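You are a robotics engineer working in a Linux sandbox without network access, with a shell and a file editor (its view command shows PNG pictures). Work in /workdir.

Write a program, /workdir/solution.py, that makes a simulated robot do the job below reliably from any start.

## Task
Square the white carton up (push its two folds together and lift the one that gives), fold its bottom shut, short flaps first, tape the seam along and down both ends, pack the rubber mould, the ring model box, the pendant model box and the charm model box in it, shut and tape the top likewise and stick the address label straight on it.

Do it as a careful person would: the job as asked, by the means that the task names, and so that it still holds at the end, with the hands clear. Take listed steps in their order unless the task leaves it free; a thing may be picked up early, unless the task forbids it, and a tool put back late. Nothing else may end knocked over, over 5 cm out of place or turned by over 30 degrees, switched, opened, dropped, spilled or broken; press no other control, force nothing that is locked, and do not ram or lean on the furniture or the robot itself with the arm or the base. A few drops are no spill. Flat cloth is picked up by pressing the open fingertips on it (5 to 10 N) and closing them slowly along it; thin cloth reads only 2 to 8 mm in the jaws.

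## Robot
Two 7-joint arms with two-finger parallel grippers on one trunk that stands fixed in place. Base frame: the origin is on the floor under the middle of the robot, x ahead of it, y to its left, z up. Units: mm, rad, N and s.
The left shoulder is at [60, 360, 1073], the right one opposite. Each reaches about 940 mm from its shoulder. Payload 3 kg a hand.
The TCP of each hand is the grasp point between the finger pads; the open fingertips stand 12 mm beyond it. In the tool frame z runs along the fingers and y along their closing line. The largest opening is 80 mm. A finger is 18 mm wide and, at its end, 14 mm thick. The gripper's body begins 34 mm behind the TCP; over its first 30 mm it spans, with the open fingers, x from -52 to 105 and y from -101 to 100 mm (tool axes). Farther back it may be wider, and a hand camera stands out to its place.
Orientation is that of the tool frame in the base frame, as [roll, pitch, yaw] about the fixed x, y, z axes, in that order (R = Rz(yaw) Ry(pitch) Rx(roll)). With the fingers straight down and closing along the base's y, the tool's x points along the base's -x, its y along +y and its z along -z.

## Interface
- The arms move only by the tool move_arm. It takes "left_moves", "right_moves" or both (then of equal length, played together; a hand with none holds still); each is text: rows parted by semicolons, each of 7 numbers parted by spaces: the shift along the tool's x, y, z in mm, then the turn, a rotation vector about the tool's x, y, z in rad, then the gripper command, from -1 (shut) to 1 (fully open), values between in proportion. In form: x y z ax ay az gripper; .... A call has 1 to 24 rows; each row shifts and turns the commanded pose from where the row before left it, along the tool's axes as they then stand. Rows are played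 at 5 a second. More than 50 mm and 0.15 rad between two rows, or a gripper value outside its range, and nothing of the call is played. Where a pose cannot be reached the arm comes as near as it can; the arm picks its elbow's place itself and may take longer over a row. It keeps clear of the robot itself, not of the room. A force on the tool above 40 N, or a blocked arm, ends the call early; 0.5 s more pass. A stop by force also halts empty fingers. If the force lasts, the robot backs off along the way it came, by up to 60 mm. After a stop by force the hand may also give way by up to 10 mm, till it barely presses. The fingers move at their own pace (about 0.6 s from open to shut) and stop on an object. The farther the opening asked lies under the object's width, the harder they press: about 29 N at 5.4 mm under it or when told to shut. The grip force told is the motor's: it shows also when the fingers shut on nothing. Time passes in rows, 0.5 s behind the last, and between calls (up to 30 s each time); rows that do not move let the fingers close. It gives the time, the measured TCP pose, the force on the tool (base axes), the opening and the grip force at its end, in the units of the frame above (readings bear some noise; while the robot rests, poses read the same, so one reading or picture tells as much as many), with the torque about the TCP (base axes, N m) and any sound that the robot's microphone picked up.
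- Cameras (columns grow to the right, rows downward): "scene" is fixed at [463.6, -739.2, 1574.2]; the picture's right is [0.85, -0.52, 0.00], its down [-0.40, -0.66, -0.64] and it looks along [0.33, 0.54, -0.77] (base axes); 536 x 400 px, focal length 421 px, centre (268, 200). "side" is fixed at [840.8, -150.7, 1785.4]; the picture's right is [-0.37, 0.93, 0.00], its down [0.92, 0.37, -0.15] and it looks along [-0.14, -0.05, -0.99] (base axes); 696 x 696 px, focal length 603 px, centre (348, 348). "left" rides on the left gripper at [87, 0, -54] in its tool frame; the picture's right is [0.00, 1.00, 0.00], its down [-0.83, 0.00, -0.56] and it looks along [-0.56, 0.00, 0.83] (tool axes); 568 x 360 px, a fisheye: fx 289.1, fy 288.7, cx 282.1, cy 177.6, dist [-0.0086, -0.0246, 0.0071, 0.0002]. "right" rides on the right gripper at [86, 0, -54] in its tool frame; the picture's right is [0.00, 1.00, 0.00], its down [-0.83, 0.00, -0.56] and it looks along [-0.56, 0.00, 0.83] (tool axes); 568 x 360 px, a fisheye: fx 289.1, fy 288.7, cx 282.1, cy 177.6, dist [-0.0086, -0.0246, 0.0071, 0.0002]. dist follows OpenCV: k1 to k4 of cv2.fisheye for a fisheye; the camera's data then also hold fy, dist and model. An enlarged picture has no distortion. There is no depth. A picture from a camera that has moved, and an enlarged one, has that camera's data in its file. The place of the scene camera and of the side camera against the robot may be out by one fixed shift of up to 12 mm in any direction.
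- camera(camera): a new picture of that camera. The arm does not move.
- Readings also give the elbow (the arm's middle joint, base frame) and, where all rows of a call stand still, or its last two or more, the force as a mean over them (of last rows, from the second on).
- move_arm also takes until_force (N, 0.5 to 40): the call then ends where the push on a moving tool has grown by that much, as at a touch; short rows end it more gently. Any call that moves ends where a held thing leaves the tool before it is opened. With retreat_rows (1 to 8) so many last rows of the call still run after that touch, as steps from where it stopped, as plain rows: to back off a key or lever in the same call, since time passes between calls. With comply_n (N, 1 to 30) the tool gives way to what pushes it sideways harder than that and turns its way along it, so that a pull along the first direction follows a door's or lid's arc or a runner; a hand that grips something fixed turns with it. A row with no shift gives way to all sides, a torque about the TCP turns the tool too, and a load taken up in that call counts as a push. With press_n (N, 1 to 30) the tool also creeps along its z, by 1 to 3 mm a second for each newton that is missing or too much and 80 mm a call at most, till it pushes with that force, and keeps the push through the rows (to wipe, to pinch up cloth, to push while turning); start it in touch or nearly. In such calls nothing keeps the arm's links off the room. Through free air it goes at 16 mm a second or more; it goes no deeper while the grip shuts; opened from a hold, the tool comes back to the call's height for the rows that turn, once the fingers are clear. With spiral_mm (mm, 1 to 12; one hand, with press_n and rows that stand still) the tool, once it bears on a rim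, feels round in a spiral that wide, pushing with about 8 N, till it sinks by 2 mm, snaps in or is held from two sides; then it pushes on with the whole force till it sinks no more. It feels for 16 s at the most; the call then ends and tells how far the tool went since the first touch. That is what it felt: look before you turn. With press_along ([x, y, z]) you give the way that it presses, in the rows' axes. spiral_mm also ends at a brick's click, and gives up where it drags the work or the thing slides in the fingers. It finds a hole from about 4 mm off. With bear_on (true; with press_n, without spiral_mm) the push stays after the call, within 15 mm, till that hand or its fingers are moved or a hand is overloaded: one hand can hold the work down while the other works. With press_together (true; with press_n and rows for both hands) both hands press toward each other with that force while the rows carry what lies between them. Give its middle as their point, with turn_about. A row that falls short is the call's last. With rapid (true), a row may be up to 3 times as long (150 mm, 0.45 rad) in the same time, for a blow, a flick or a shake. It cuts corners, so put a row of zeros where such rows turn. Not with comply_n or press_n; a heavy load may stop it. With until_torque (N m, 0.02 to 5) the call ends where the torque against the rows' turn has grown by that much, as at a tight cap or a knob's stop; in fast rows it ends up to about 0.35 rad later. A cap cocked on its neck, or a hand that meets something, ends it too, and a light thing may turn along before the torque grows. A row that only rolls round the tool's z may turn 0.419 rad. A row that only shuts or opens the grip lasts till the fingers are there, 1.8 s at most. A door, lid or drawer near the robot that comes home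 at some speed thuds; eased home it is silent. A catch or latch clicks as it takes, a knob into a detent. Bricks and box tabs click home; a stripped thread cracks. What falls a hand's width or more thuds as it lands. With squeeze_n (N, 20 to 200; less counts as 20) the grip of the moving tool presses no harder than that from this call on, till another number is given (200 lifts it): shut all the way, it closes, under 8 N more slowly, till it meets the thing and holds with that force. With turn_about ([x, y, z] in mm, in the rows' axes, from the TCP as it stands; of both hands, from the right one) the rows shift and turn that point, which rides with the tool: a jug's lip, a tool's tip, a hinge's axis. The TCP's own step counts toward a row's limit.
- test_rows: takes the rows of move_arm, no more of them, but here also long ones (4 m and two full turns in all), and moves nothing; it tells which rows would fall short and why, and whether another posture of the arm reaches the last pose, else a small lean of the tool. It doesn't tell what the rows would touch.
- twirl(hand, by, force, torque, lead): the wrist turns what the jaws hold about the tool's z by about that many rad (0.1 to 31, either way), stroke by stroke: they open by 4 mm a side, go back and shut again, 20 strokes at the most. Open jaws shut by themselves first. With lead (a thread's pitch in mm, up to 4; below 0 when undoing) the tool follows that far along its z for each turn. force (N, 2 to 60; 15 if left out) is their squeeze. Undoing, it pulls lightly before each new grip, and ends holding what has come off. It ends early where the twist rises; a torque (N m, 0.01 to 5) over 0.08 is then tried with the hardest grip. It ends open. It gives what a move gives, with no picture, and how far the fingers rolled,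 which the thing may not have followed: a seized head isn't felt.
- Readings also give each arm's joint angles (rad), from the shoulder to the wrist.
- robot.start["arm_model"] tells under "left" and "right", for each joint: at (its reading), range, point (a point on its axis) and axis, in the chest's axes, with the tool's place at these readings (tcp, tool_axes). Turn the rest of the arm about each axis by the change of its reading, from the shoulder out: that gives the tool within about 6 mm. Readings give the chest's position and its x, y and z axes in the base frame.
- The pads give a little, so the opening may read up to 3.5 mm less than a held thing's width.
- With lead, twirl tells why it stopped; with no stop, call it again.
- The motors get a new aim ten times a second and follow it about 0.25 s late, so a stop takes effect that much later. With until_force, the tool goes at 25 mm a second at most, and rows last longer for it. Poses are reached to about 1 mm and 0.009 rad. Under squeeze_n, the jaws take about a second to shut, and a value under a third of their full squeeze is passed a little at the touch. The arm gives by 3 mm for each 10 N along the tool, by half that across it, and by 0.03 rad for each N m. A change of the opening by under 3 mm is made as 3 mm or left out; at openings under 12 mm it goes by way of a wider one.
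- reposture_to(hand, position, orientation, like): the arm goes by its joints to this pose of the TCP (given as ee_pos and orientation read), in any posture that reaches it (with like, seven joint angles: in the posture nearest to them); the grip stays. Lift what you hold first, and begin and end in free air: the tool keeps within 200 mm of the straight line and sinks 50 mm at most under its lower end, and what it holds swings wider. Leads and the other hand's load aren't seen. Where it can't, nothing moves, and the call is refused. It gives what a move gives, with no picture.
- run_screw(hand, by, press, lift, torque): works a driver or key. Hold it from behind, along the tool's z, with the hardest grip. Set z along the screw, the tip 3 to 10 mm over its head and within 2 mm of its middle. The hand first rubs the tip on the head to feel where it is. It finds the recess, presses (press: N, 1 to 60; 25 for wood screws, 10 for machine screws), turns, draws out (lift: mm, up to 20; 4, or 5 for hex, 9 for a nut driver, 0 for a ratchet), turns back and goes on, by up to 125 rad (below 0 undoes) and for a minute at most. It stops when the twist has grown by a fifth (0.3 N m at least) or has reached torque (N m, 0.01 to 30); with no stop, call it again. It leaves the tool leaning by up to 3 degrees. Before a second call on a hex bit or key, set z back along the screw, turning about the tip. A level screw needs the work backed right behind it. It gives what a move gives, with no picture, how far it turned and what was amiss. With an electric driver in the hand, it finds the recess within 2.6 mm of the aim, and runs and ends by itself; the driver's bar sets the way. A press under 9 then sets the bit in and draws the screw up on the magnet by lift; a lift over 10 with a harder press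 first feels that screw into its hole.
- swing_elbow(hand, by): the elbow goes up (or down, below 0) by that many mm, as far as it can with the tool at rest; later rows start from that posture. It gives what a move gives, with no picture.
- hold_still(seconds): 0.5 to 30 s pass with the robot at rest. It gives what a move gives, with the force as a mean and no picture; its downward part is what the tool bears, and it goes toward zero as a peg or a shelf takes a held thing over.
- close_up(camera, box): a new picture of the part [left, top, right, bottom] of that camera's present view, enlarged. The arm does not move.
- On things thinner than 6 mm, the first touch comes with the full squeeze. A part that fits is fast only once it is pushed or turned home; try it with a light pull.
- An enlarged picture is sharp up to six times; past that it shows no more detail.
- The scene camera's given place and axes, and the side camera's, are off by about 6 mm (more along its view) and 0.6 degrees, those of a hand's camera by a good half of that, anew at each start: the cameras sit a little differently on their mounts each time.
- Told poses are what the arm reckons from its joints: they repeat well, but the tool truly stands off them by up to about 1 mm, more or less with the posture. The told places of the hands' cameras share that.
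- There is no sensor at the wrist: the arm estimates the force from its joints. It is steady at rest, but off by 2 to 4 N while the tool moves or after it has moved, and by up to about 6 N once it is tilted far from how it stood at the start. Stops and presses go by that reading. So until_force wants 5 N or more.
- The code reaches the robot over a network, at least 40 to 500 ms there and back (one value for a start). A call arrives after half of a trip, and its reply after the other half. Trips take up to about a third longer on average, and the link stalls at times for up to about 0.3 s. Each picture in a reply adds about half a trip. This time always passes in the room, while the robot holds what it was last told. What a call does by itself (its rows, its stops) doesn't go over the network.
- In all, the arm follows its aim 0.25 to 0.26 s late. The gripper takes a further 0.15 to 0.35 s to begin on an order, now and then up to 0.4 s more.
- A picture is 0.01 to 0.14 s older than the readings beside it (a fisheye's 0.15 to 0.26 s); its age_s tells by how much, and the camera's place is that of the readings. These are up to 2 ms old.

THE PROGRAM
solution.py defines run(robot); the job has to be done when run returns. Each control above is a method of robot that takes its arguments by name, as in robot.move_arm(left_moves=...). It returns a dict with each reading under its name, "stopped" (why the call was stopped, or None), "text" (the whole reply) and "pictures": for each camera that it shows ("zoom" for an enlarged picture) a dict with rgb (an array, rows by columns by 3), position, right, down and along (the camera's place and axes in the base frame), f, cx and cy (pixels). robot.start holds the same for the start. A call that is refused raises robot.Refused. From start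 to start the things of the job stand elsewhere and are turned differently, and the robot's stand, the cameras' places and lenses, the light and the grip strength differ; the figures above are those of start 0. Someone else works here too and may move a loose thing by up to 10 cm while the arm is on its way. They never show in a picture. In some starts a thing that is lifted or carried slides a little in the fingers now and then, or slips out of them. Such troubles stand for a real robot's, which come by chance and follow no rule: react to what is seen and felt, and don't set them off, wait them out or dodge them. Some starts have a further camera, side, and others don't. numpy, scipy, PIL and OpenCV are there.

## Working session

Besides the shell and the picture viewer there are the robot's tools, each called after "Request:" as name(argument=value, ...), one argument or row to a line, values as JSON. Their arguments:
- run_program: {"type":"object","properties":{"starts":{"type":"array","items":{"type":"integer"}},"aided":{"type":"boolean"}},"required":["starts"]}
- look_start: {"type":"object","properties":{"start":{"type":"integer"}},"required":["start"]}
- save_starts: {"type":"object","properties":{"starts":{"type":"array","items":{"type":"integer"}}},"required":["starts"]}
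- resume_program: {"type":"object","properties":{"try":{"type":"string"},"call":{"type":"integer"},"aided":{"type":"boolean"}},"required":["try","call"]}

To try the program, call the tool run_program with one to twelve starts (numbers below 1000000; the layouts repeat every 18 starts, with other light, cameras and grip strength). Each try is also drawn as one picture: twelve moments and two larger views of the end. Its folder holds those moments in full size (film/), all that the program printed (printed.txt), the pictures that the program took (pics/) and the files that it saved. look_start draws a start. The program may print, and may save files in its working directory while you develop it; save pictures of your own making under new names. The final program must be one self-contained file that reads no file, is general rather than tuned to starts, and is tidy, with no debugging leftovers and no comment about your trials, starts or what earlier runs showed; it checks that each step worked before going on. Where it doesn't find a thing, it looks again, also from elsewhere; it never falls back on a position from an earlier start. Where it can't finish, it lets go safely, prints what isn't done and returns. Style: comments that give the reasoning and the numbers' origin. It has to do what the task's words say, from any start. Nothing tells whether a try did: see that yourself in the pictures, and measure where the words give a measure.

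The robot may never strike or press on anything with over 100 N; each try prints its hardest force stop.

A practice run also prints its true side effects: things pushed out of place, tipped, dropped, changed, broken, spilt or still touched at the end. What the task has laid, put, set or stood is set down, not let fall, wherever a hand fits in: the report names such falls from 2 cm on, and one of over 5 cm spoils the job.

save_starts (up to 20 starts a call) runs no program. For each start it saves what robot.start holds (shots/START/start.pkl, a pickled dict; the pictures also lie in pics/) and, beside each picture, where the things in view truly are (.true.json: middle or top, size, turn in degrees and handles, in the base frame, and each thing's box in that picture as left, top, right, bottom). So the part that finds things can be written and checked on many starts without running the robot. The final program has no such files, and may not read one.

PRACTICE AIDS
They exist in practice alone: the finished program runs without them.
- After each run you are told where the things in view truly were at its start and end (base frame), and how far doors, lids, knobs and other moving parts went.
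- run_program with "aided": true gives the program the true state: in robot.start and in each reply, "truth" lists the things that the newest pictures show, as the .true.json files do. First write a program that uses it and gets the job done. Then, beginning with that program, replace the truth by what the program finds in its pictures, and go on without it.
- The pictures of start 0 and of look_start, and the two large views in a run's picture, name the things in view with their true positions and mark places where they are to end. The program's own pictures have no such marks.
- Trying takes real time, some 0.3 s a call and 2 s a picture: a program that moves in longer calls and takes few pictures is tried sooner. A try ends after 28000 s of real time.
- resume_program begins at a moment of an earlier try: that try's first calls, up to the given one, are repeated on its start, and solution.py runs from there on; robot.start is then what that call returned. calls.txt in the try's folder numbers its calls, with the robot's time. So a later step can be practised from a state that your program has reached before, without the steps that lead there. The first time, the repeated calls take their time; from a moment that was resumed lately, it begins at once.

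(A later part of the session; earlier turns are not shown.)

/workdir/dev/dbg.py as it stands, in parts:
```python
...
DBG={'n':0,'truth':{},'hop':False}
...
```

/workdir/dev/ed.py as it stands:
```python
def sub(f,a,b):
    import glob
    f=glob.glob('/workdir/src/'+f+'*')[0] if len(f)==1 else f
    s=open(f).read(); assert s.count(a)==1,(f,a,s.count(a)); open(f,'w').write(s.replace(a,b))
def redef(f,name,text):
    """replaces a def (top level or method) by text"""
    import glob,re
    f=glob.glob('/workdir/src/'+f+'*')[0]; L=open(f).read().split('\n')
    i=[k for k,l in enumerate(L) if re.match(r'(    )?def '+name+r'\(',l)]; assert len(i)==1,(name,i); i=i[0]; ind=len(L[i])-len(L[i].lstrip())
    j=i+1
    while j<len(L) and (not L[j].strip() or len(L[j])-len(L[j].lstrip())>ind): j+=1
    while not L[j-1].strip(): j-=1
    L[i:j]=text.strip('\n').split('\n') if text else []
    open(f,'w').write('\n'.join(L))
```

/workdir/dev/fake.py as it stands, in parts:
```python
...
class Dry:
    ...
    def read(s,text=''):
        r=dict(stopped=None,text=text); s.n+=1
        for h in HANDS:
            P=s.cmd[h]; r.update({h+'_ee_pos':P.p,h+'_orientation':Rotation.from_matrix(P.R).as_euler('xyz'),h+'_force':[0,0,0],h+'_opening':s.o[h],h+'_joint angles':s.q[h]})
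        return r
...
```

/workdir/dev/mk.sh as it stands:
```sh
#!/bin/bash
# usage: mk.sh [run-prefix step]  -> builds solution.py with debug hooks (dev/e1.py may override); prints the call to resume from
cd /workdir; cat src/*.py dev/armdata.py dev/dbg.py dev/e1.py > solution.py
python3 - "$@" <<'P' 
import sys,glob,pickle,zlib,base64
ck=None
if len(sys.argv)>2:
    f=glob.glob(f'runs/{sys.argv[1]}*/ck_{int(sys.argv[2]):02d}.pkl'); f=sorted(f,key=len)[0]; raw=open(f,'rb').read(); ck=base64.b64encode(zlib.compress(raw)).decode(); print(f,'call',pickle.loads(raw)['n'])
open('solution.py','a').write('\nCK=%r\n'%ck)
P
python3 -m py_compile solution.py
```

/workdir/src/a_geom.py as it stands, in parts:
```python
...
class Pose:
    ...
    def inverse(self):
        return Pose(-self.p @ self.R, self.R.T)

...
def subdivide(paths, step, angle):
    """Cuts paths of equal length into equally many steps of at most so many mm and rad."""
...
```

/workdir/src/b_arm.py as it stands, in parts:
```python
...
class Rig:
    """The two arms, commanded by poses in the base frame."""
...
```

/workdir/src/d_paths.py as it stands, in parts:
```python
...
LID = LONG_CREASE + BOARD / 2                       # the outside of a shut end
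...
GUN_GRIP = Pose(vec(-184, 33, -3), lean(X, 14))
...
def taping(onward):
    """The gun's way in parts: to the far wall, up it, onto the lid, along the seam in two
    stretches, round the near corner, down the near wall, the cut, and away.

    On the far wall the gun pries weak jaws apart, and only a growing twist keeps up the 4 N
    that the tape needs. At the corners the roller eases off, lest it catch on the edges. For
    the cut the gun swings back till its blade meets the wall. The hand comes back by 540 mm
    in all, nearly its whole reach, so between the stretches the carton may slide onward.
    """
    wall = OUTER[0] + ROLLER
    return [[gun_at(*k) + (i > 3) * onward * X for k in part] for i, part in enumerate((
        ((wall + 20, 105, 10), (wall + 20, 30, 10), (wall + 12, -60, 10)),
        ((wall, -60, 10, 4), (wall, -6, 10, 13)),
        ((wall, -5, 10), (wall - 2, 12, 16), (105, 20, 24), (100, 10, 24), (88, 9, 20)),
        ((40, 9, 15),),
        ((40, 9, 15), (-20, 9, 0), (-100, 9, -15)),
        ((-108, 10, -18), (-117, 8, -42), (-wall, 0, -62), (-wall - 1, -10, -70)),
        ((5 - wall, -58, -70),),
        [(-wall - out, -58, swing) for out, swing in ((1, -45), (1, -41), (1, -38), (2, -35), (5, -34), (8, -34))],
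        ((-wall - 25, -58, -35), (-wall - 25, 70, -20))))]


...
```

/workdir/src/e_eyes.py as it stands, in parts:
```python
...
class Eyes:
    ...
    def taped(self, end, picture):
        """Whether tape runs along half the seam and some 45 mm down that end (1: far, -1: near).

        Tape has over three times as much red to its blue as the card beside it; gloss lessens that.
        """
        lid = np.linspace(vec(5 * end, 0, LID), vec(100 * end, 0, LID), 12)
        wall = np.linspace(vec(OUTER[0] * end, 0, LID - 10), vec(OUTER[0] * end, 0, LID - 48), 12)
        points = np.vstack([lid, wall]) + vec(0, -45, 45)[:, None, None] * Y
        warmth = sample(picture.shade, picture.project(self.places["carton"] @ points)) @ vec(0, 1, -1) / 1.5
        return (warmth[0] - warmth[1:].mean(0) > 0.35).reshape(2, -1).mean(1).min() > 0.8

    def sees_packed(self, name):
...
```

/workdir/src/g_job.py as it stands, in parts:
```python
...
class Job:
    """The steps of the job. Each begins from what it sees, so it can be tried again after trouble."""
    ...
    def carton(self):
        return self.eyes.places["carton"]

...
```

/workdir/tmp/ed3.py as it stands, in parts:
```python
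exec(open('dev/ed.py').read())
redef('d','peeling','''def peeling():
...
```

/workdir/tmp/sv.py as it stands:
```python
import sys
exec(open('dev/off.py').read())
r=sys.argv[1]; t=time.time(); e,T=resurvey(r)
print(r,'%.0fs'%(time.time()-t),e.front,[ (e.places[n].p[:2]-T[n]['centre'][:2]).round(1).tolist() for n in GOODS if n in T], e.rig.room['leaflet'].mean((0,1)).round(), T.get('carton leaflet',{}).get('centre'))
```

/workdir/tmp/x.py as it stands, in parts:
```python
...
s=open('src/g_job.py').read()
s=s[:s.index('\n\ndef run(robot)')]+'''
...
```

```bash
cd /workdir && export OMP_NUM_THREADS=1 && cat dev/sv.py; python3 dev/sv.py 099_start30 170 875 912 1013 1049; awk '/^== 11/{p=1} /^== 12/{p=0} p' runs/099_start30/log.txt | cut -c1-170 | grep -v "see \(gun\|feeder\)" | head -64
```

```text
"""sv.py run name half n... : crops of saved shots round a thing"""
import sys
exec(open('/workdir/dev/off.py').read())
e,ps=shots(sys.argv[1],*map(int,sys.argv[4:])); h=int(sys.argv[3]); ims=[]
for p in ps:
    c=p.project(p.eyes.places[[n for n in THINGS if n.startswith(sys.argv[2])][0]].p+10*Z); im=cv2.getRectSubPix(p.rgb[:,:,::-1].copy(),(2*h,2*h),tuple(map(float,c)))[::-1,::-1].copy()
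    im=cv2.resize(im,(340,340)); cv2.putText(im,str(p.n),(2,14),0,.5,(0,0,255),1); ims.append(im)
grid(ims,min(4,len(ims)))
== 11 tape the top #804 t=1425
  .grip<pick t=1428 r p[ 585.1 -308.9 1024.7] F[-0.4  1.1  1.8] o59.8
  .pick t=1441 r p[ 749.4 -554.1  765.6] F[0.8 1.  2.1] o59.8
  .grip<pick t=1442 r p[ 749.2 -554.1  765.2] F[-0.2  1.1  1.5] o22.0
  .pick t=1444 r p[ 749.  -554.3  895.5] F[ 0.4  0.6 -2.1] o22.0
  INHAND gun [-2.  0.  1.]
  see carton #824 [ 603.5 -130.8  789.7] -6.0 moved 2.8 0.2 q88/1 sk91.1 [86. 40. 70. 45.] TRUE [ 602.5 -128.   790. ] y174.0 sk[89.1] Kt42 ft44 lt87 rt87 
  .draw_tape t=1468 l p[ 541.3 -125.2  866.7] F[ 0.7 -1.9 10. ] o79.2
  .draw_tape t=1470 l p[ 541.2 -125.4  853.7] F[ 1.7 -0.6 15.3] o69.8
draw aim [133.  -0. -60.] dev [ 0.   2.8 -0.8] sw 10 F [-4.2 -1.2 -2.7] o22.0 L [ 2. -1. 14.]
   heard rip, snap, rip
start_tape aim [83. -0. 13.] dev [ 7.2  1.3 -2.5] sw 21 F [ 1.3  0.4 -6. ] o25.6 L [ 1. -0. 15.]
   heard rip
draw aim [88. -0.  9.] dev [-3.   2.   4.8] sw 21 F [-2.7 -0.1  4. ] o22.0 L [ 3. -0. 13.]
   heard rip, rip
draw aim [40. -0.  9.] dev [-3.2  2.5  4.1] sw 16 F [-2.6  0.7  4.4] o22.3 L [ 2.  0. 13.]
  .draw_tape t=1483 l p[ 618.1 -134.7  853.1] F[-7.2 -0.7 15.2] o69.8 | r p[ 801.7 -149.8 1022.1] F[-5.2  0.3  1. ] o22.0
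  .draw_tape t=1487 l p[676.5  -1.5 923.9] F[ 0.1 -0.5  0.8] o69.8
   heard rip, rip, rip
   heard rip, rip
draw aim [-100.    0.    9.] dev [4.1 2.9 4.4] sw -16 F [-3.4 -0.9 12. ] o22.0 L [-0. -2.  1.]
  INHAND gun [1. 1. 2.]
  see carton #840 [ 680.5 -139.6  789.7] -5.8 moved 2.7 0.1 q92/1 sk92.3 [90. 90. 90. 90.] TRUE [ 679.  -137.5  790. ] y174.0 sk[89.1] Kb90 Kt90 ft90 lt90 rt90 
  .draw_tape t=1498 l p[667.  -75.5 858. ] F[-0.1 -0.5  3.1] o69.8
  .bear<draw_tape t=1499 l p[666.9 -75.1 854.8] F[-0.6 -0.5  7.2] o69.8
  .bear<draw_tape t=1500 l p[666.9 -75.1 854.7] F[-2.3  0.4 11.9] o69.8
  .bear<draw_tape t=1501 l p[666.9 -75.1 854.6] F[-3.3  0.9 15.6] o69.8
draw aim [-126.    1.  -10.] dev [ 0.6  1.3 -1.6] sw -70 F [-4.6  0.7 -3. ] o22.3 L [-3.  0. 16.]
bear aim [-124.    1.  -10.] dev [ 0.4  1.3 -1.9] sw -70 F [-4.8  0.3 -3.1] o22.3 L [-3.  0. 16.]
bear aim [-122.    1.  -10.] dev [-0.8  2.  -2.6] sw -70 F [-7.  -0.4 -3.9] o22.3 L [-3.  1. 16.]
   heard rip
bear aim [-120.    1.  -10.] dev [-1.6  1.4 -3.8] sw -69 F [-9.2 -0.3 -3.7] o22.3 L [-1. -0. 15.]
bear aim [-119.    1.  -10.] dev [-2.4  1.6 -3.7] sw -69 F [-9.9  0.1 -3.6] o22.3 L [-1. -1. 15.]
bear aim [-119.    1.  -10.] dev [-2.4  1.3 -3.9] sw -69 F [-11.2  -0.   -3.1] o22.3 L [ 0. -1. 14.]
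   heard rip, snap, rip
draw aim [-113.    1.  -58.] dev [-2.7  3.4 -5.1] sw -69 F [-11.    0.2  -2.8] o23.0 L [ 1. -2. 14.]
draw aim [-119.    1.  -58.] dev [ 2.   2.3 -1.2] sw -45 F [-4.3  0.1 -3.3] o23.0 L [ 1. -1. 14.]
draw aim [-119.    1.  -58.] dev [ 1.4  2.  -1.4] sw -41 F [-4.2 -0.1 -4. ] o23.0 L [ 2. -2. 14.]
draw aim [-119.    1.  -58.] dev [-0.6  2.5 -1.5] sw -38 F [-8.2  0.4 -1.7] o23.0 L [ 2. -1. 14.]
draw aim [-120.    1.  -58.] dev [-3.6  3.9 -1.8] sw -34 F [-10.8  -0.6  -0.4] o23.0 L [ 2. -2. 14.]
draw aim [-123.    1.  -58.] dev [-0.4  4.2 -0.8] sw -34 F [-8.4  0.  -1.9] o23.0 L [ 1. -1. 14.]
draw aim [-126.    1.  -58.] dev [ 1.7  2.5 -1.4] sw -34 F [-5.  -0.1 -3.7] o23.0 L [ 1. -1. 14.]
   heard snap
draw aim [-143.    1.   70.] dev [ 1.7  1.1 -2.2] sw -20 F [-4.7  0.3 -4.7] o22.0 L [ 2. -2. 14.]
  .draw_tape t=1530 l p[677.   -1.9 924.2] F[ 0.6 -1.6  1.6] o69.8
  .put t=1538 r p[ 749.9 -553.7  806.7] F[-0.6  0.8 -2.9] o22.0
  .touch<put! t=1543 r p[ 749.3 -553.6  767.9] F[ 0.7  1.5 -0.7] o22.0
  .put t=1545 r p[ 749.6 -553.8  827.2] F[1.2 0.5 1. ] o36.0
  .put t=1546 r p[ 707.7 -559.5  865.8] F[0.2 2.3 0.4] o79.6
  see carton #875 [ 681.9 -138.2  789.7] -6.0 moved 2.0 0.2 q94/1 sk91.5 [90. 90. 90. 90.] TRUE [ 681.  -137.5  790. ] y174.0 sk[89.0] Kb90 Kt90 ft90 lt90 rb90 rt90 
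  TAPED #875 -1 True ###############################################
  see carton #881 [ 681.6 -136.3  789.7] -5.8 moved 1.9 0.2 q93/1 sk91.1 [90. 90. 90. 90.] TRUE [ 681.  -137.5  790. ] y174.0 sk[89.0] Kt90 fb90 ft90 lt90 rb90 rt90 
  site [ 622. -160.  790.] -24  0 3s
   hop left True d0.41 err 0.01 6.1s [ 0.18 -0.23  0.05  2.13 -0.06  1.26  0.26] [ 0.23  0.17  0.25  1.87 -0.04  1.12  0.48] 
  see carton #897 [ 681.7 -135.3  789.7] -6.0 moved 1.0 0.2 q92/1 sk91.3 [90. 90. 90. 90.] TRUE [ 681.  -137.5  790. ] y174.0 sk[89.0] Kb90 Kt90 fb90 ft90 lt90 rb90 rt90 
  .drag t=1590 r p[ 682.3 -134.6  856.4] F[ 0.  -0.1  1.8] o79.6
  .bear<drag t=1590 r p[ 682.3 -134.5  852.7] F[-0.3 -0.3  2.1] o79.6
  .bear<drag t=1592 r p[ 682.2 -134.4  851.9] F[-2.4 -0.8  7.2] o79.6
  .bear<drag t=1592 r p[ 682.2 -134.4  851.8] F[-3.4 -1.3  9.4] o79.6
  .bear<drag t=1593 r p[ 682.2 -134.4  851.8] F[-4.2 -1.6 11.5] o79.6
  .drag t=1597 r p[ 626.1 -159.1  852. ] F[ 4.6 -0.8  9.1] o79.6
  .drag t=1599 r p[ 622.4 -159.4  976.8] F[1.2 0.3 1.2] o79.6
  see carton #906 [ 624.5 -160.4  789.7] -23.6 moved 2.0 0.4 q90/1 sk90.9 [90. 90. 90. 90.] TRUE [ 622.  -161.8  790. ] y157.0 sk[89.0] Kb90 Kt90 fb90 ft90 lt90 rt90 
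  see carton #912 [ 621.3 -159.3  789.7] -23.5 moved 3.4 0.1 q96/1 sk91.3 [90. 90. 90. 90.] TRUE [ 622. -162.  790.] y157.0 sk[89.0] Kt90 fb90 ft90 lb90 lt90 rt90 Traceback (most recent call last):
  File "/workdir/dev/sv.py", line 6, in <module>
    c=p.project(p.eyes.places[[n for n in THINGS if n.startswith(sys.argv[2])][0]].p+10*Z); im=cv2.getRectSubPix(p.rgb[:,:,::-1].copy(),(2*h,2*h),tuple(map(float,c)))[::-1,::-1].copy()
                              ~~~~~~~~~~~~~~~~~~~~~~~~~~~~~~~~~~~~~~~~~~~~~~~~^^^
IndexError: list index out of range
```

View /workdir/tmp/m.png

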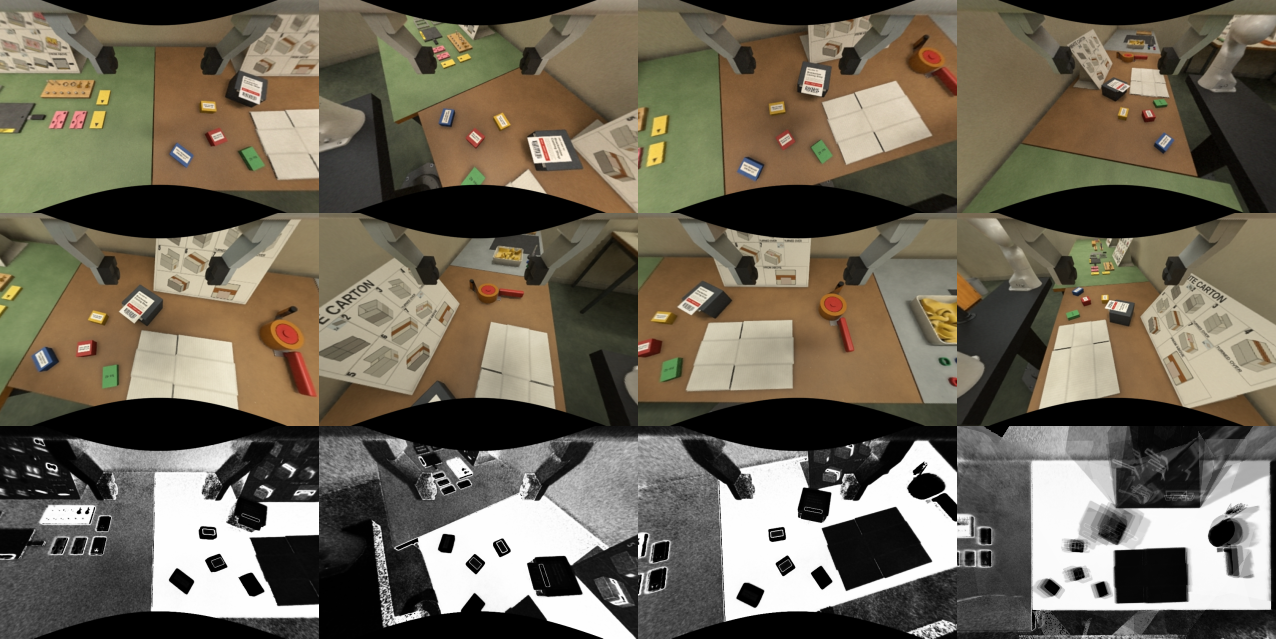

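```bash
cd /workdir && export OMP_NUM_THREADS=1 && python3 dev/sv.py 099_start30 carton 130 427 875 912 1049; grep -c "rip, snap\|snap, rip" runs/09[79]_*/log.txt | sed 's/runs.//; s/.log.txt//' | tr '\n' ' '
```

```text
(no output)
```

View /workdir/tmp/m.png

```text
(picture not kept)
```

```bash
cd /workdir; grep -h -A1 "snap" runs/099_start{32,33,35}/log.txt | grep -v "^--" | cut -c1-60
```

```text
   heard snap
draw aim [-144.   -0.   70.] dev [ 1.2  0.5 -1.2] sw -20 F [
   heard rip, snap, rip
start_tape aim [83. -0. 13.] dev [ 6.1 -0.6 -2. ] sw 21 F [ 
   heard rip, snap, rip
draw aim [-112.    1.  -58.] dev [-4.1  0.7 -2.7] sw -69 F [
   heard snap
draw aim [-142.    1.   70.] dev [ 0.3 -1.   0.2] sw -20 F [
   heard snap
draw aim [-147.    0.   71.] dev [-0.1  2.   0.3] sw -20 F [
   heard rip, snap, rip
start_tape aim [83. -0. 13.] dev [ 8.3 -0.1 -1.8] sw 21 F [ 
   heard rip, snap, rip
draw aim [-116.    0.  -57.] dev [-3.8  1.4 -3.4] sw -69 F [
   heard snap
draw aim [-145.    0.   71.] dev [1.2 0.5 0.2] sw -20 F [-0.
   heard snap
draw aim [-136.   -0.   69.] dev [-1.1  0.2 -0.3] sw -20 F [
   heard rip, snap, rip
start_tape aim [83. -0. 13.] dev [ 5.5 -0.6 -1.6] sw 22 F [ 
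   heard rip, snap, rip
draw aim [-107.   -1.  -59.] dev [-4.4  0.7 -3.9] sw -69 F [
   heard snap
draw aim [-138.   -1.   68.] dev [ 0.8 -0.3 -0.1] sw -20 F [
```

```bash
cd /workdir && cat > dev/e1.py <<'E'
OOPS=1; UNTIL=12
_go=Rig.go
def go(s,hand,path,**k):
    f=sys._getframe(1).f_code.co_name
    if hand=='right' and f in('start_tape','draw') and isinstance(path,list):
        z=(DBG['job'].carton.inverse()@path[-1]@GUN_GRIP.inverse()).p[2]-LID; z0=(DBG['job'].carton.inverse()@s.aim[hand]@GUN_GRIP.inverse()).p[2]-LID
        if f=='start_tape' or (z<-50 and z0>-20 and z0<0) or (z0<-50 and z>50):
            for p in subdivide([[s.aim[hand]]+path],3,.05)[0][1:24]: _go(s,hand,[p],**k)
            path=path[-1:]
    return _go(s,hand,path,**k)
Rig.go=go
def stop(*a): raise Enough
Job.put=stop
E
dev/mk.sh 099_start38 11
```

```text
runs/099_start38/ck_11.pkl call 625
```

Request:
resume_program(
  try="099_start38",
  call=625,
  aided=true,
)

```text
start 38: the program ran to its end; ended at 1380 s after 118 calls; force stops 0; side effects: pc gun is still touched; picture: runs/100_start38/film.png
truly, at the start (base frame, mm): white carton middle [540.0, -135.0, 742.0], turned -65.0 degrees; rubber mould middle [586.0, 121.0, 750.0], turned -176.0 degrees; white carton inside top [502.0, -153.0, 818.0], turned -65.0 degrees; ring model box middle [472.0, 45.0, 758.0], turned -29.0 degrees; pendant model box middle [541.0, 205.0, 755.0], turned 1.0 degrees; charm model box middle [476.0, 132.0, 755.0], turned 164.0 degrees; address label middle [700.0, 172.0, 815.0], turned -83.0 degrees; white carton back bottom flap middle [525.0, -308.0, 751.0], turned to 0.0 degrees (shut 90.0, open 0.0); white carton front bottom flap middle [462.0, -172.0, 742.0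], turned to 0.0 degrees (shut 90.0, open 0.0); white carton left bottom flap middle [453.0, -143.0, 748.0], turned to 0.0 degrees (shut 90.0, open 0.0); white carton right bottom flap middle [542.0, -333.0, 744.0], turned to -0.0 degrees (shut 90.0, open 0.0); label feeder middle [726.0, 175.0, 777.0], turned -83.0 degrees; white carton back wall middle [604.0, -271.0, 751.0], turned to 178.0 degrees (shut 90.0, open 0.0); white carton left wall middle [527.0, -108.0, 748.0], turned to 2.0 degrees (shut 90.0, open 0.0); white carton back top flap middle [682.0, -234.0, 751.0], turned to 0.0 degrees (shut 90.0, open 0.0); white carton left top flap middle [602.0, -73.0, 748.0], turned to 0.0 degrees (shut 90.0, open 0.0)
truly, at the end (base frame, mm): white carton middle [649.0, -268.0, 790.0], turned -165.0 degrees; rubber mould middle [614.0, -147.0, 758.0], turned -74.0 degrees; white carton inside top [630.0, -194.0, 748.0], turned -165.0 degrees; ring model box middle [636.0, -236.0, 762.0], turned -165.0 degrees; pendant model box middle [617.0, -159.0, 783.0], turned 105.0 degrees; charm model box middle [635.0, -231.0, 795.0], turned -74.0 degrees; address label middle [700.0, 172.0, 815.0], turned -83.0 degrees; red tape gun middle [487.0, -230.0, 1057.0], turned 13.0 degrees; white carton back top flap middle [617.0, -157.0, 838.0], turned to 90.2 degrees (shut 90.0, open 0.0); white carton back wall middle [607.0, -120.0, 790.0], turned to 91.2 degrees (shut 90.0, open 0.0); white carton right top flap middle [562.0, -211.0, 834.0], turned to 89.9 degrees (shut 90.0, open 0.0); white carton left top flap middle [695.0, -177.0, 834.0], turned to 89.9 degrees (shut 90.0, open 0.0); white carton front top flap middle [640.0, -231.0, 838.0], turned to 90.2 degrees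 (shut 90.0, open 0.0); white carton back bottom flap middle [617.0, -157.0, 742.0], turned to 90.0 degrees (shut 90.0, open 0.0); white carton right wall middle [525.0, -221.0, 790.0], turned to 88.8 degrees (shut 90.0, open 0.0); white carton left wall middle [732.0, -167.0, 790.0], turned to 88.8 degrees (shut 90.0, open 0.0)
truly, parts that move: white carton back bottom flap turns from 90 (shut) to 0 (open) degrees: 0 at the start, -1.5 to 90.3 on the way, 90 at the end; white carton front bottom flap turns from 90 (shut) to 0 (open) degrees: 0 at the start, -1.4 to 90.3 on the way, 90 at the end; white carton left bottom flap turns from 90 (shut) to 0 (open) degrees: 0 at the start, 0 to 108.6 on the way, 89.7 at the end; white carton right bottom flap turns from 90 (shut) to 0 (open) degrees: -0 at the start, -0 to 105.4 on the way, 89.7 at the end; white carton back wall turns from 90 (shut) to 0 (open) degrees: 178 at the start, 80.7 to 178 on the way, 91.2 at the end; white carton left wall turns from 90 (shut) to 0 (open) degrees: 2 at the start, 2 to 99.3 on the way, 88.8 at the end; white carton back top flap turns from 90 (shut) to 0 (open) degrees: 0 at the start, -1.5 to 90.3 on the way, 90.2 at the end; white carton left top flap turns from 90 (shut) to 0 (open) degrees: 0 at the start, 0 to 108.2 on the way, 89.9 at the end
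```

```bash
cd /workdir && grep "aim\|heard\|Troub" runs/100*/log.txt | sed 's/ L \[.*//; s/\[ */[/g; s/  */ /g' | cut -c1-70
```

```text
draw aim [133. 0. -60.] dev [-1. 2.6 0.3] sw 10 F [-0.8 0.4 -4.6] o22.
start_tape aim [128. 0. -59.] dev [-0.6 2.8 -0.3] sw 11 F [0.6 0.2 -5.
start_tape aim [123. 0. -58.] dev [-0.2 2.8 -0.1] sw 12 F [1.4 0.4 -5.
 heard rip
start_tape aim [118. 0. -57.] dev [3.9 3.1 -1.9] sw 11 F [4.4 1.6 -5.2
start_tape aim [113. 0. -56.] dev [6.2 2.3 -1.4] sw 12 F [6.6 1.7 -4.7
 heard rip
start_tape aim [108. 0. -55.] dev [6.7 2.3 -1.3] sw 12 F [6.9 1.5 -5.1
start_tape aim [107. 0. -52.] dev [7.2 1.9 -1.9] sw 13 F [6.2 2.1 -6.1
start_tape aim [106. 0. -48.] dev [7.2 1.4 -2. ] sw 13 F [6.8 1.6 -6.1
start_tape aim [104. 0. -45.] dev [8. 1.8 -2.6] sw 13 F [6.4 0.7 -6.8]
 heard snap, rip
start_tape aim [103. 0. -41.] dev [8. 0.8 -2.8] sw 14 F [6.1 0.7 -6.4]
start_tape aim [101. 0. -38.] dev [6.9 1.4 -2.5] sw 15 F [7. 1.2 -6.4]
start_tape aim [100. 0. -34.] dev [8.3 1.4 -3. ] sw 15 F [6.9 0.6 -5.7
start_tape aim [99. 0. -30.] dev [7.7 1.2 -2.6] sw 15 F [6.2 0.4 -7. ]
 heard rip
start_tape aim [97. 0. -27.] dev [8.2 0.7 -2.8] sw 16 F [6. 0.8 -6.1] 
start_tape aim [96. 0. -23.] dev [7.8 0.6 -2.6] sw 16 F [6.2 0.9 -5.7]
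start_tape aim [95. 0. -20.] dev [7.7 0.7 -2.4] sw 17 F [6.2 1.6 -5.8]
start_tape aim [93. 0. -16.] dev [8.1 0.3 -2.6] sw 17 F [6.3 0.1 -5.4]
start_tape aim [92. 0. -13.] dev [7.3 1.1 -2.3] sw 18 F [5.5 1. -5.3] 
start_tape aim [91. 0. -9.] dev [8.6 1.8 -4.1] sw 18 F [6. 1.5 -6.3] o
start_tape aim [89. 0. -5.] dev [8.2 0.9 -3. ] sw 19 F [6.2 0.8 -3.7] 
 heard rip
start_tape aim [88. 0. -2.] dev [8.3 1.2 -4.2] sw 19 F [6. 0.8 -5.2] o
start_tape aim [87. 0. 2.] dev [7.8 1.9 -3. ] sw 20 F [6.5 1.2 -4.6] o
start_tape aim [85. 0. 6.] dev [8.9 0.5 -2.8] sw 20 F [6.6 1.2 -3.7] o
start_tape aim [84. 0. 9.] dev [8.8 0.7 -3.9] sw 20 F [7.8 0.9 -3.3] o
start_tape aim [83. 0. 13.] dev [9. 0.9 -4.1] sw 21 F [6.4 1.2 -6.2] o
 heard rip
draw aim [88. 0. 9.] dev [-3.5 2.3 5.3] sw 21 F [2.5 0.4 3.1] o22.1
 heard rip, rip
draw aim [40. 0. 9.] dev [-3.5 2.5 4.9] sw 16 F [2.9 0.8 3.1] o22.1
 heard rip
 heard rip, rip, rip
 heard rip, rip
draw aim [-100. -0. 9.] dev [6.1 1.6 5. ] sw -16 F [4.3 0.3 15.6] o22.
draw aim [-126. 1. -10.] dev [-0.5 0.7 -1.5] sw -70 F [2. 0.9 -5.3] o2
bear aim [-124. 1. -10.] dev [-0.4 1.7 -0.8] sw -70 F [1.5 1. -5.5] o2
bear aim [-122. 1. -10.] dev [-0.4 1.6 -1. ] sw -70 F [0.5 0.9 -5.1] o
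bear aim [-120. 1. -10.] dev [-2.1 2. -2.3] sw -69 F [-3.1 -0. -4.8] o
 heard rip
bear aim [-119. 1. -10.] dev [-2.6 1.7 -2.7] sw -69 F [-4.5 0.4 -5.2] 
draw aim [-119. 1. -13.] dev [-2.8 2.2 -3.1] sw -69 F [-5.3 0.8 -5.9] 
 heard rip
draw aim [-118. 1. -16.] dev [-2.9 1.8 -3.4] sw -69 F [-5.1 0.1 -4.4] 
draw aim [-118. 1. -18.] dev [-3.4 0.9 -3.4] sw -69 F [-5. -0.5 -3.7] 
draw aim [-118. 1. -21.] dev [-3.4 2.5 -3.2] sw -69 F [-4.2 -0.2 -3.4]
draw aim [-117. 1. -24.] dev [-3.4 1.9 -3.3] sw -69 F [-5. 0.7 -2.5] o
draw aim [-117. 1. -27.] dev [-3.2 1.8 -4.4] sw -69 F [-4.6 0.7 -2.5] 
draw aim [-117. 1. -30.] dev [-2.9 1.4 -4.1] sw -69 F [-5.3 0.2 -3.6] 
draw aim [-116. 1. -33.] dev [-3.4 1.9 -3.4] sw -69 F [-4.3 1.1 -2.7] 
 heard rip
draw aim [-116. 1. -35.] dev [-3.7 1.8 -3.9] sw -68 F [-6.2 0.9 -2.8] 
draw aim [-116. 1. -38.] dev [-3.4 2.2 -4.7] sw -68 F [-6.8 1. -3.5] o
draw aim [-115. 1. -41.] dev [-4. 1.7 -4.1] sw -69 F [-6.1 -0.1 -4.3] 
 heard snap, rip
draw aim [-115. 1. -44.] dev [-3.7 2. -4.6] sw -68 F [-7. 0.2 -4.8] o2
draw aim [-115. 1. -47.] dev [-3.6 2.1 -4.5] sw -68 F [-7.2 0.2 -4. ] 
draw aim [-114. 1. -50.] dev [-3.8 1.8 -4.6] sw -68 F [-7.5 0.3 -3.8] 
 heard rip
draw aim [-114. 1. -52.] dev [-3.8 1.9 -4.2] sw -68 F [-7.8 -0.1 -3.7]
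draw aim [-114. 1. -55.] dev [-4.1 1.9 -4.5] sw -68 F [-8.1 -0.5 -2.9]
draw aim [-113. 1. -58.] dev [-4. 2. -4.3] sw -68 F [-7.9 -0.2 -2.8] o
draw aim [-113. 1. -58.] dev [-4. 2.3 -4.4] sw -68 F [-8. -0.2 -2.9] o
draw aim [-119. 1. -58.] dev [1. 1.6 0.3] sw -45 F [0.3 0.4 -5.8] o22.
draw aim [-119. 1. -58.] dev [1.4 1.3 0.8] sw -41 F [-0.9 1. -5. ] o22
draw aim [-119. 1. -58.] dev [1.4 2.3 0.5] sw -38 F [0.3 0.8 -5.4] o22
draw aim [-120. 1. -58.] dev [-1.4 3.7 0. ] sw -35 F [-4.2 -0.5 -2.9] 
draw aim [-123. 1. -58.] dev [0.2 1. -0.6] sw -34 F [0.1 0.5 -5.9] o22
draw aim [-126. 1. -58.] dev [0. 1.5 -0.4] sw -34 F [0.8 -0.2 -5.9] o2
draw aim [-129. 1. -58.] dev [0.1 1.1 -0. ] sw -34 F [1.1 -0.2 -6.4] o
draw aim [-131. 1. -58.] dev [-0.1 0.9 -0.3] sw -34 F [0.9 0.4 -6.2] o
draw aim [-133. 1. -58.] dev [0.1 1.6 -0.7] sw -34 F [0.3 0.4 -6.1] o2
draw aim [-136. 1. -58.] dev [0.3 0.5 -0.5] sw -34 F [0.7 0.7 -5.6] o2
draw aim [-138. 1. -58.] dev [-0.1 1. 0.1] sw -34 F [0.4 0.5 -5.2] o22
draw aim [-141. 1. -58.] dev [-0.4 1.3 -0.8] sw -34 F [0.8 0.2 -5.1] o
draw aim [-143. 1. -58.] dev [-0.1 0.7 -0.7] sw -35 F [-0.1 1.4 -4.7] 
draw aim [-143. 1. -56.] dev [0.8 1. -0.3] sw -35 F [-0.5 1.5 -5.2] o2
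draw aim [-143. 1. -53.] dev [0.5 0.5 -0.1] sw -34 F [0. 0.8 -5.8] o22
draw aim [-143. 1. -51.] dev [0.7 0.9 -0.4] sw -34 F [-0.1 0.9 -6. ] o
draw aim [-143. 1. -48.] dev [0.4 0.5 -0.5] sw -34 F [0.3 0.5 -5.6] o2
draw aim [-143. 1. -46.] dev [-0.5 1.5 -0.5] sw -33 F [0.4 1. -5.5] o2
draw aim [-143. 1. -43.] dev [1.2 1.1 0.1] sw -33 F [0.7 0.6 -5.9] o22
draw aim [-143. 1. -41.] dev [-0.1 0.5 -0.4] sw -33 F [0.4 0.7 -5.8] o
draw aim [-143. 1. -38.] dev [0.2 1.3 -0.4] sw -32 F [-0.4 0.9 -5.5] o
draw aim [-143. 1. -36.] dev [0.3 0.9 -0.1] sw -32 F [-0.5 0.6 -5.7] o
draw aim [-143. 1. -33.] dev [1. 0.8 -0.2] sw -32 F [-0.8 0.4 -6.5] o2
draw aim [-143. 1. -31.] dev [0.2 1.2 -0.4] sw -32 F [-0.5 -0.4 -6. ] 
draw aim [-143. 1. -28.] dev [0.4 0.5 0.3] sw -31 F [0.1 -0.1 -6.6] o2
draw aim [-143. 1. -26.] dev [0.3 0.6 -0.1] sw -31 F [-0. -0.2 -6.6] o
draw aim [-143. 1. -23.] dev [0.4 0.9 -0.5] sw -31 F [-0.5 0.2 -6.6] o
draw aim [-143. 1. -21.] dev [0.4 1.3 0.1] sw -30 F [-0.8 0.5 -6.9] o2
draw aim [-143. 1. -18.] dev [0.9 0.3 -0.1] sw -30 F [-1.2 0.9 -6.5] o
 heard snap
draw aim [-143. 1. 70.] dev [2.2 -0.1 -0.1] sw -20 F [-0.8 0.6 -6.4] o
```

```bash
cd /workdir && for f in runs/09[479]_*/log.txt; do grep -h -B1 -A1 "heard snap$" $f | grep -v "^--" | sed 's/ L \[.*//; s/\[ */[/g; s/  */ /g; s/draw aim//' | paste - - - | cut -c1-150 | awk -v f=$(echo $f | sed 's/runs.//; s/.log.txt//; s/start//') '{ if ($0 ~ /sw -(19|20|21) F[^F]*$/) print f, "leaving"; else print f,$0}'; done | tr '\n' ';' | sed 's/;\([0-9_]* *\[\)/\n\1/g'; echo; grep -h -B3 -A1 "snap" runs/07[23]_*/log.txt | cut -c1-110 | head -30
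```

```text
094_12 leaving;094_12 leaving;094_13 leaving
094_13  [-118. 3. -57.] dev [8. -3.4 12.3] sw -45 F [-15.8 -2.3 20.7] o29.6	 heard snap	 [-118. 3. -57.] dev [-0.6 2.8 -2.1] sw -38 F [-1.7 -2. -4.7] o22.0;094_14 leaving;094_14 leaving;094_16 leaving
094_16  [-118. -1. -57.] dev [-0.6 0.1 0.5] sw -45 F [0.1 4.4 -3.5] o22.0	 heard snap	 [-117. -1. -57.] dev [-1.9 -0.2 -0.3] sw -40 F [-2.2 4.4 -0.2] o22.0;094_19 leaving
094_19  [-117. 1. -58.] dev [-1.3 1.7 -0.3] sw -41 F [6.1 0.2 -2.6] o22.0	 heard snap	 [-117. 1. -58.] dev [-4.2 3.1 -0.3] sw -37 F [1.9 0.9 -1.4] o22.0;094_23 leaving;094_23 leaving;094_8 leaving;094_8 leaving
094_9  [-112. 1. -59.] dev [-0.1 0.1 -1.2] sw -45 F [-2.6 -4.5 -6.4] o22.3	 heard snap	 [-113. 1. -59.] dev [-1.6 0.8 -1.1] sw -41 F [-2.8 -2.1 -8.9] o22.1;097_37 leaving;097_37 leaving;097_39 leaving;097_39 leaving;097_40 leaving;097_40 leaving;097_43 leaving
097_43  [-119. 0. -57.] dev [-0.8 2.8 1.2] sw -41 F [2. -0.8 -2.9] o22.2	 heard snap	 [-119. 0. -57.] dev [-1.3 2. 1.3] sw -38 F [0.5 -1.7 -2.6] o22.2;097_44 leaving;097_44 leaving;097_46 leaving;097_46 leaving;097_54 leaving;097_54 leaving;099_30 leaving;099_30 leaving;099_30 leaving;099_32 leaving;099_32 leaving;099_33 leaving;099_33 leaving;099_35 leaving;099_35 leaving;099_38 leaving;099_38 leaving;099_45 leaving
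099_45  [-120. 4. -58.] dev [-0.2 0.7 0.7] sw -41 F [-5.9 -3.2 -4.2] o22.1	 heard snap	 [-120. 4. -58.] dev [-2.5 1.5 -0.7] sw -38 F [-9.1 -2.4 -2.5] o22.1;099_57 leaving;099_57 leaving;099_64 leaving;099_64 leaving;
   heard rip
draw aim [-114.    0.  -58.] dev [-6.2  1.1 -0.3] sw -69 F [-4.2  5.8 -4.3] o22.1 L [ 4. -0. 10.]
draw aim [-118.    0.  -58.] dev [-4.3  1.7  3.6] sw -33 F [-3.1  5.5 -3.7] o22.6 L [ 4. -0. 10.]
   heard snap
draw aim [-140.   -0.   70.] dev [-0.8 -0.1  2.9] sw -20 F [ 2.1  5.1 -5.9] o22.2 L [ 2.  0. 10.]
--
c aim [-115.    0.  -58.] dev [-3.9  0.4  2.1] sw -54 F [ 1.3  6.7 -4.7] o22.2 L [ 4.  1. 10.]
c aim [-116.   -0.  -58.] dev [-2.5  1.   3.1] sw -47 F [ 0.1  6.8 -6.3] o22.2 L [ 3.  0. 11.]
c aim [-116.    0.  -58.] dev [-2.5 -0.2  2.7] sw -43 F [ 0.8  7.4 -4.3] o22.2 L [ 3.  0. 11.]
   heard snap
c aim [-116.   -0.  -58.] dev [-3.9  0.4  2.2] sw -38 F [ 0.1  6.8 -4.3] o22.2 L [ 3.  0. 11.]
```

```bash
cd /workdir && cat > tmp/e.py <<'E'
exec(open('dev/ed.py').read())
sub('d','''        [(-wall - out, -58, swing) for out, swing in ((1, -45), (1, -41), (1, -38), (2, -35), (5, -34), (8, -34))],
''','''        [(deeper - wall, -58, swing) for deeper, swing in ((4, -45), (4, -41), (4, -38), (4, -35), (2, -33))],
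''')
sub('d','''    the cut the gun swings back till its blade meets the wall. The hand comes back by 540 mm
    in all, nearly its whole reach, so between the stretches the carton may slide onward.''','''    the cut the gun swings back on its roller till the blade meets the wall. The hand comes back
    by 540 mm in all, nearly its whole reach, so between the stretches the carton may slide onward.''')
sub('e','''        Tape has over three times as much red to its blue as the card beside it; gloss lessens that.
''','''        Tape has over three times as much red to its blue as the card beside it. On the lid the
        glare of a lamp may bleach half of it.
''')
sub('e','''        return (warmth[0] - warmth[1:].mean(0) > 0.35).reshape(2, -1).mean(1).min() > 0.8
''','''        on_lid, on_wall = (warmth[0] - warmth[1:].mean(0)).reshape(2, -1)
        return np.mean(on_lid > 0.2) > 0.4 and np.mean(on_wall > 0.35) > 0.8
''')
E
python3 tmp/e.py; cat > dev/e1.py <<'E'
OOPS=1; UNTIL=12
def stop(*a): raise Enough
Job.put=stop
E
dev/mk.sh 099_start38 11
```

```text
runs/099_start38/ck_11.pkl call 625
```

Request:
resume_program(
  try="099_start38",
  call=625,
  aided=true,
)

```text
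start 38: the program ran to its end; ended at 1319 s after 52 calls; force stops 0; side effects: pc gun is still touched; picture: runs/101_start38/film.png
truly, at the start (base frame, mm): white carton middle [540.0, -135.0, 742.0], turned -65.0 degrees; rubber mould middle [586.0, 121.0, 750.0], turned -176.0 degrees; white carton inside top [502.0, -153.0, 818.0], turned -65.0 degrees; ring model box middle [472.0, 45.0, 758.0], turned -29.0 degrees; pendant model box middle [541.0, 205.0, 755.0], turned 1.0 degrees; charm model box middle [476.0, 132.0, 755.0], turned 164.0 degrees; address label middle [700.0, 172.0, 815.0], turned -83.0 degrees; white carton back bottom flap middle [525.0, -308.0, 751.0], turned to 0.0 degrees (shut 90.0, open 0.0); white carton front bottom flap middle [462.0, -172.0, 742.0], turned to 0.0 degrees (shut 90.0, open 0.0); white carton left bottom flap middle [453.0, -143.0, 748.0], turned to 0.0 degrees (shut 90.0, open 0.0); white carton right bottom flap middle [542.0, -333.0, 744.0], turned to -0.0 degrees (shut 90.0, open 0.0); label feeder middle [726.0, 175.0, 777.0], turned -83.0 degrees; white carton back wall middle [604.0, -271.0, 751.0], turned to 178.0 degrees (shut 90.0, open 0.0); white carton left wall middle [527.0, -108.0, 748.0], turned to 2.0 degrees (shut 90.0, open 0.0); white carton back top flap middle [682.0, -234.0, 751.0], turned to 0.0 degrees (shut 90.0, open 0.0); white carton left top flap middle [602.0, -73.0, 748.0], turned to 0.0 degrees (shut 90.0, open 0.0)
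truly, at the end (base frame, mm): white carton middle [650.0, -267.0, 790.0], turned -165.0 degrees; charm model box middle [636.0, -230.0, 794.0], turned -74.0 degrees; address label middle [700.0, 172.0, 815.0], turned -83.0 degrees; red tape gun middle [488.0, -230.0, 1057.0], turned 15.0 degrees; white carton back top flap middle [618.0, -156.0, 838.0], turned to 90.3 degrees (shut 90.0, open 0.0); white carton back wall middle [608.0, -119.0, 790.0], turned to 91.1 degrees (shut 90.0, open 0.0); white carton right top flap middle [563.0, -210.0, 834.0], turned to 90.0 degrees (shut 90.0, open 0.0); white carton left top flap middle [696.0, -176.0, 834.0], turned to 90.0 degrees (shut 90.0, open 0.0); white carton front top flap middle [641.0, -230.0, 838.0], turned to 90.3 degrees (shut 90.0, open 0.0); white carton back bottom flap middle [618.0, -156.0, 742.0], turned to 90.0 degrees (shut 90.0, open 0.0); white carton right wall middle [526.0, -221.0, 790.0], turned to 88.9 degrees (shut 90.0, open 0.0); white carton left wall middle [733.0, -166.0, 790.0], turned to 88.9 degrees (shut 90.0, open 0.0); white carton left bottom flap middle [696.0, -176.0, 745.0], turned to 89.7 degrees (shut 90.0, open 0.0); white carton front bottom flap middle [641.0, -230.0, 742.0], turned to 90.0 degrees (shut 90.0, open 0.0); label feeder middle [726.0, 175.0, 777.0], turned -83.0 degrees; carton leaflet middle [910.0, -151.0, 873.0], turned -96.0 degrees
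truly, parts that move: white carton back bottom flap turns from 90 (shut) to 0 (open) degrees: 0 at the start, 0 to 90 on the way, 90 at the end; white carton front bottom flap turns from 90 (shut) to 0 (open) degrees: 0 at the start, 0 to 90 on the way, 90 at the end; white carton left bottom flap turns from 90 (shut) to 0 (open) degrees: 0 at the start, 0 to 89.7 on the way, 89.7 at the end; white carton right bottom flap turns from 90 (shut) to 0 (open) degrees: -0 at the start, -0 to -0 on the way, -0 at the end; white carton back wall turns from 90 (shut) to 0 (open) degrees: 178 at the start, 91.1 to 178 on the way, 91.1 at the end; white carton left wall turns from 90 (shut) to 0 (open) degrees: 2 at the start, 2 to 88.9 on the way, 88.9 at the end; white carton back top flap turns from 90 (shut) to 0 (open) degrees: 0 at the start, 0 to 90.3 on the way, 90.3 at the end; white carton left top flap turns from 90 (shut) to 0 (open) degrees: 0 at the start, 0 to 90 on the way, 90 at the end
```

```bash
cd /workdir && grep "aim\|heard\|Troub" runs/101*/log.txt | sed 's/\[ */[/g; s/  */ /g' | tail -11; awk '/^== 12/{p=1} p' runs/099_start45/log.txt | cut -c1-170 | head -18
```

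```text
bear aim [-125. 2. -10.] dev [-0.8 2. -0.1] sw -70 F [0.6 -0.4 -4.6] o22.1 L [-1. 3. 11.]
bear aim [-123. 2. -10.] dev [-0.5 2.5 0.5] sw -70 F [0.6 -0.2 -4.8] o22.1 L [-1. 4. 12.]
 heard rip
bear aim [-120. 2. -10.] dev [-2.7 2.3 -1.4] sw -69 F [-3.2 -0.1 -4.1] o22.1 L [-1. 3. 11.]
bear aim [-119. 2. -10.] dev [-3.3 2.4 -1.8] sw -69 F [-5.3 0.6 -4.7] o22.1 L [0. 2. 11.]
 heard rip, snap, rip
draw aim [-113. 2. -58.] dev [-5.2 3.5 -3.5] sw -68 F [-6.8 1. -4. ] o22.1 L [3. 1. 10.]
draw aim [-114. 2. -57.] dev [-0.5 2.7 0.1] sw -45 F [-2.7 0.8 -5.8] o22.4 L [3. 1. 10.]
 heard snap
draw aim [-114. 2. -57.] dev [-2. 4.1 -0.2] sw -41 F [-3.8 0.1 -5.2] o22.4 L [3. 1. 10.]
draw aim [-143. 2. 71.] dev [0.8 2.2 0.8] sw -20 F [-0. 0.6 -6.3] o22.4 L [2. 2. 10.]
== 12 stick the label on #977 t=1732
  see feeder #985 [ 681.  -120.5  739.5] -26.6 moved 1.7 0.6 q89/1 
  .take_label t=1747 l p[ 642.9 -101.8  834.8] F[ 0.  -1.1  1.6] o60.6
  .take_label t=1753 l p[616.2 -89.1 984.6] F[ 1.2 -1.9 -1.7] o0.5
  see carton #998 [ 479.8 -236.3  789.2] 0.8 moved 1.5 0.5 q95/1 sk90.6 [90. 90. 90. 90.] TRUE [ 478.2 -237.5  790. ] y-179.0 sk[88.9] Kb90 Kt90 ft90 lt90 rb90 rt90 
  .lay_label t=1770 l p[ 438.2 -202.8  864.5] F[ 1.  -1.6  0.7] o0.5
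  .lay_label t=1774 r p[ 528.6 -200.8  857.7] F[-1.4  0.  -1.5] o29.6
  .bear<lay_label t=1775 r p[ 529.1 -201.3  855.2] F[-4.7 -0.8  2. ] o29.6
  .bear<lay_label t=1776 r p[ 529.2 -201.2  855.1] F[-6.5 -2.3 10.4] o29.6
  .lay_label t=1784 l p[ 402.1 -203.   872.2] F[ 2.6 -2.   0.3] o10.4
   ! left hand out of reach, approached as far as the arm can row 3 (row 3: the arm would meet the other arm; short by 23.0 mm and 0.0 rad)
Trouble: the left arm did not reach its pose
OOPS #1009 Trouble address/lay_label/shift/go/move/move
fail t=1785 l p[ 350.7 -203.7  923.1] F[ 1.1 -2.4 -0.7] o10.4 | r p[ 529.3 -201.2  855.1] F[-6.5 -2.5 11. ] o29.4
  T v01_fail carton [481, -314, 790] y-179.0 t90 Kbf=90 Ktf=90 ftf=90 lbf=90 ltf=90 lw=88.9 rtf=90
  .withdraw t=1791 l p[ 350.2 -203.9  989.9] F[ 0.1 -0.9  0.4] o40.3 | r p[ 529.2 -201.1  990.4] F[-3.7 -1.1 -2.4] o39.5
  see carton #1024 [ 479.8 -236.6  789.2] 0.7 moved 0.3 0.1 q96/1 sk91.3 [90. 90. 90. 90.] TRUE [ 479.  -236.8  790. ] y-179.0 sk[88.9] Kb90 Kt90 fb90 ft90 lt90 rt90 
  see gun #1027 [ 563.6 -701.6  739.5] 5.1 moved 0.1 0.0 q95/1 
```

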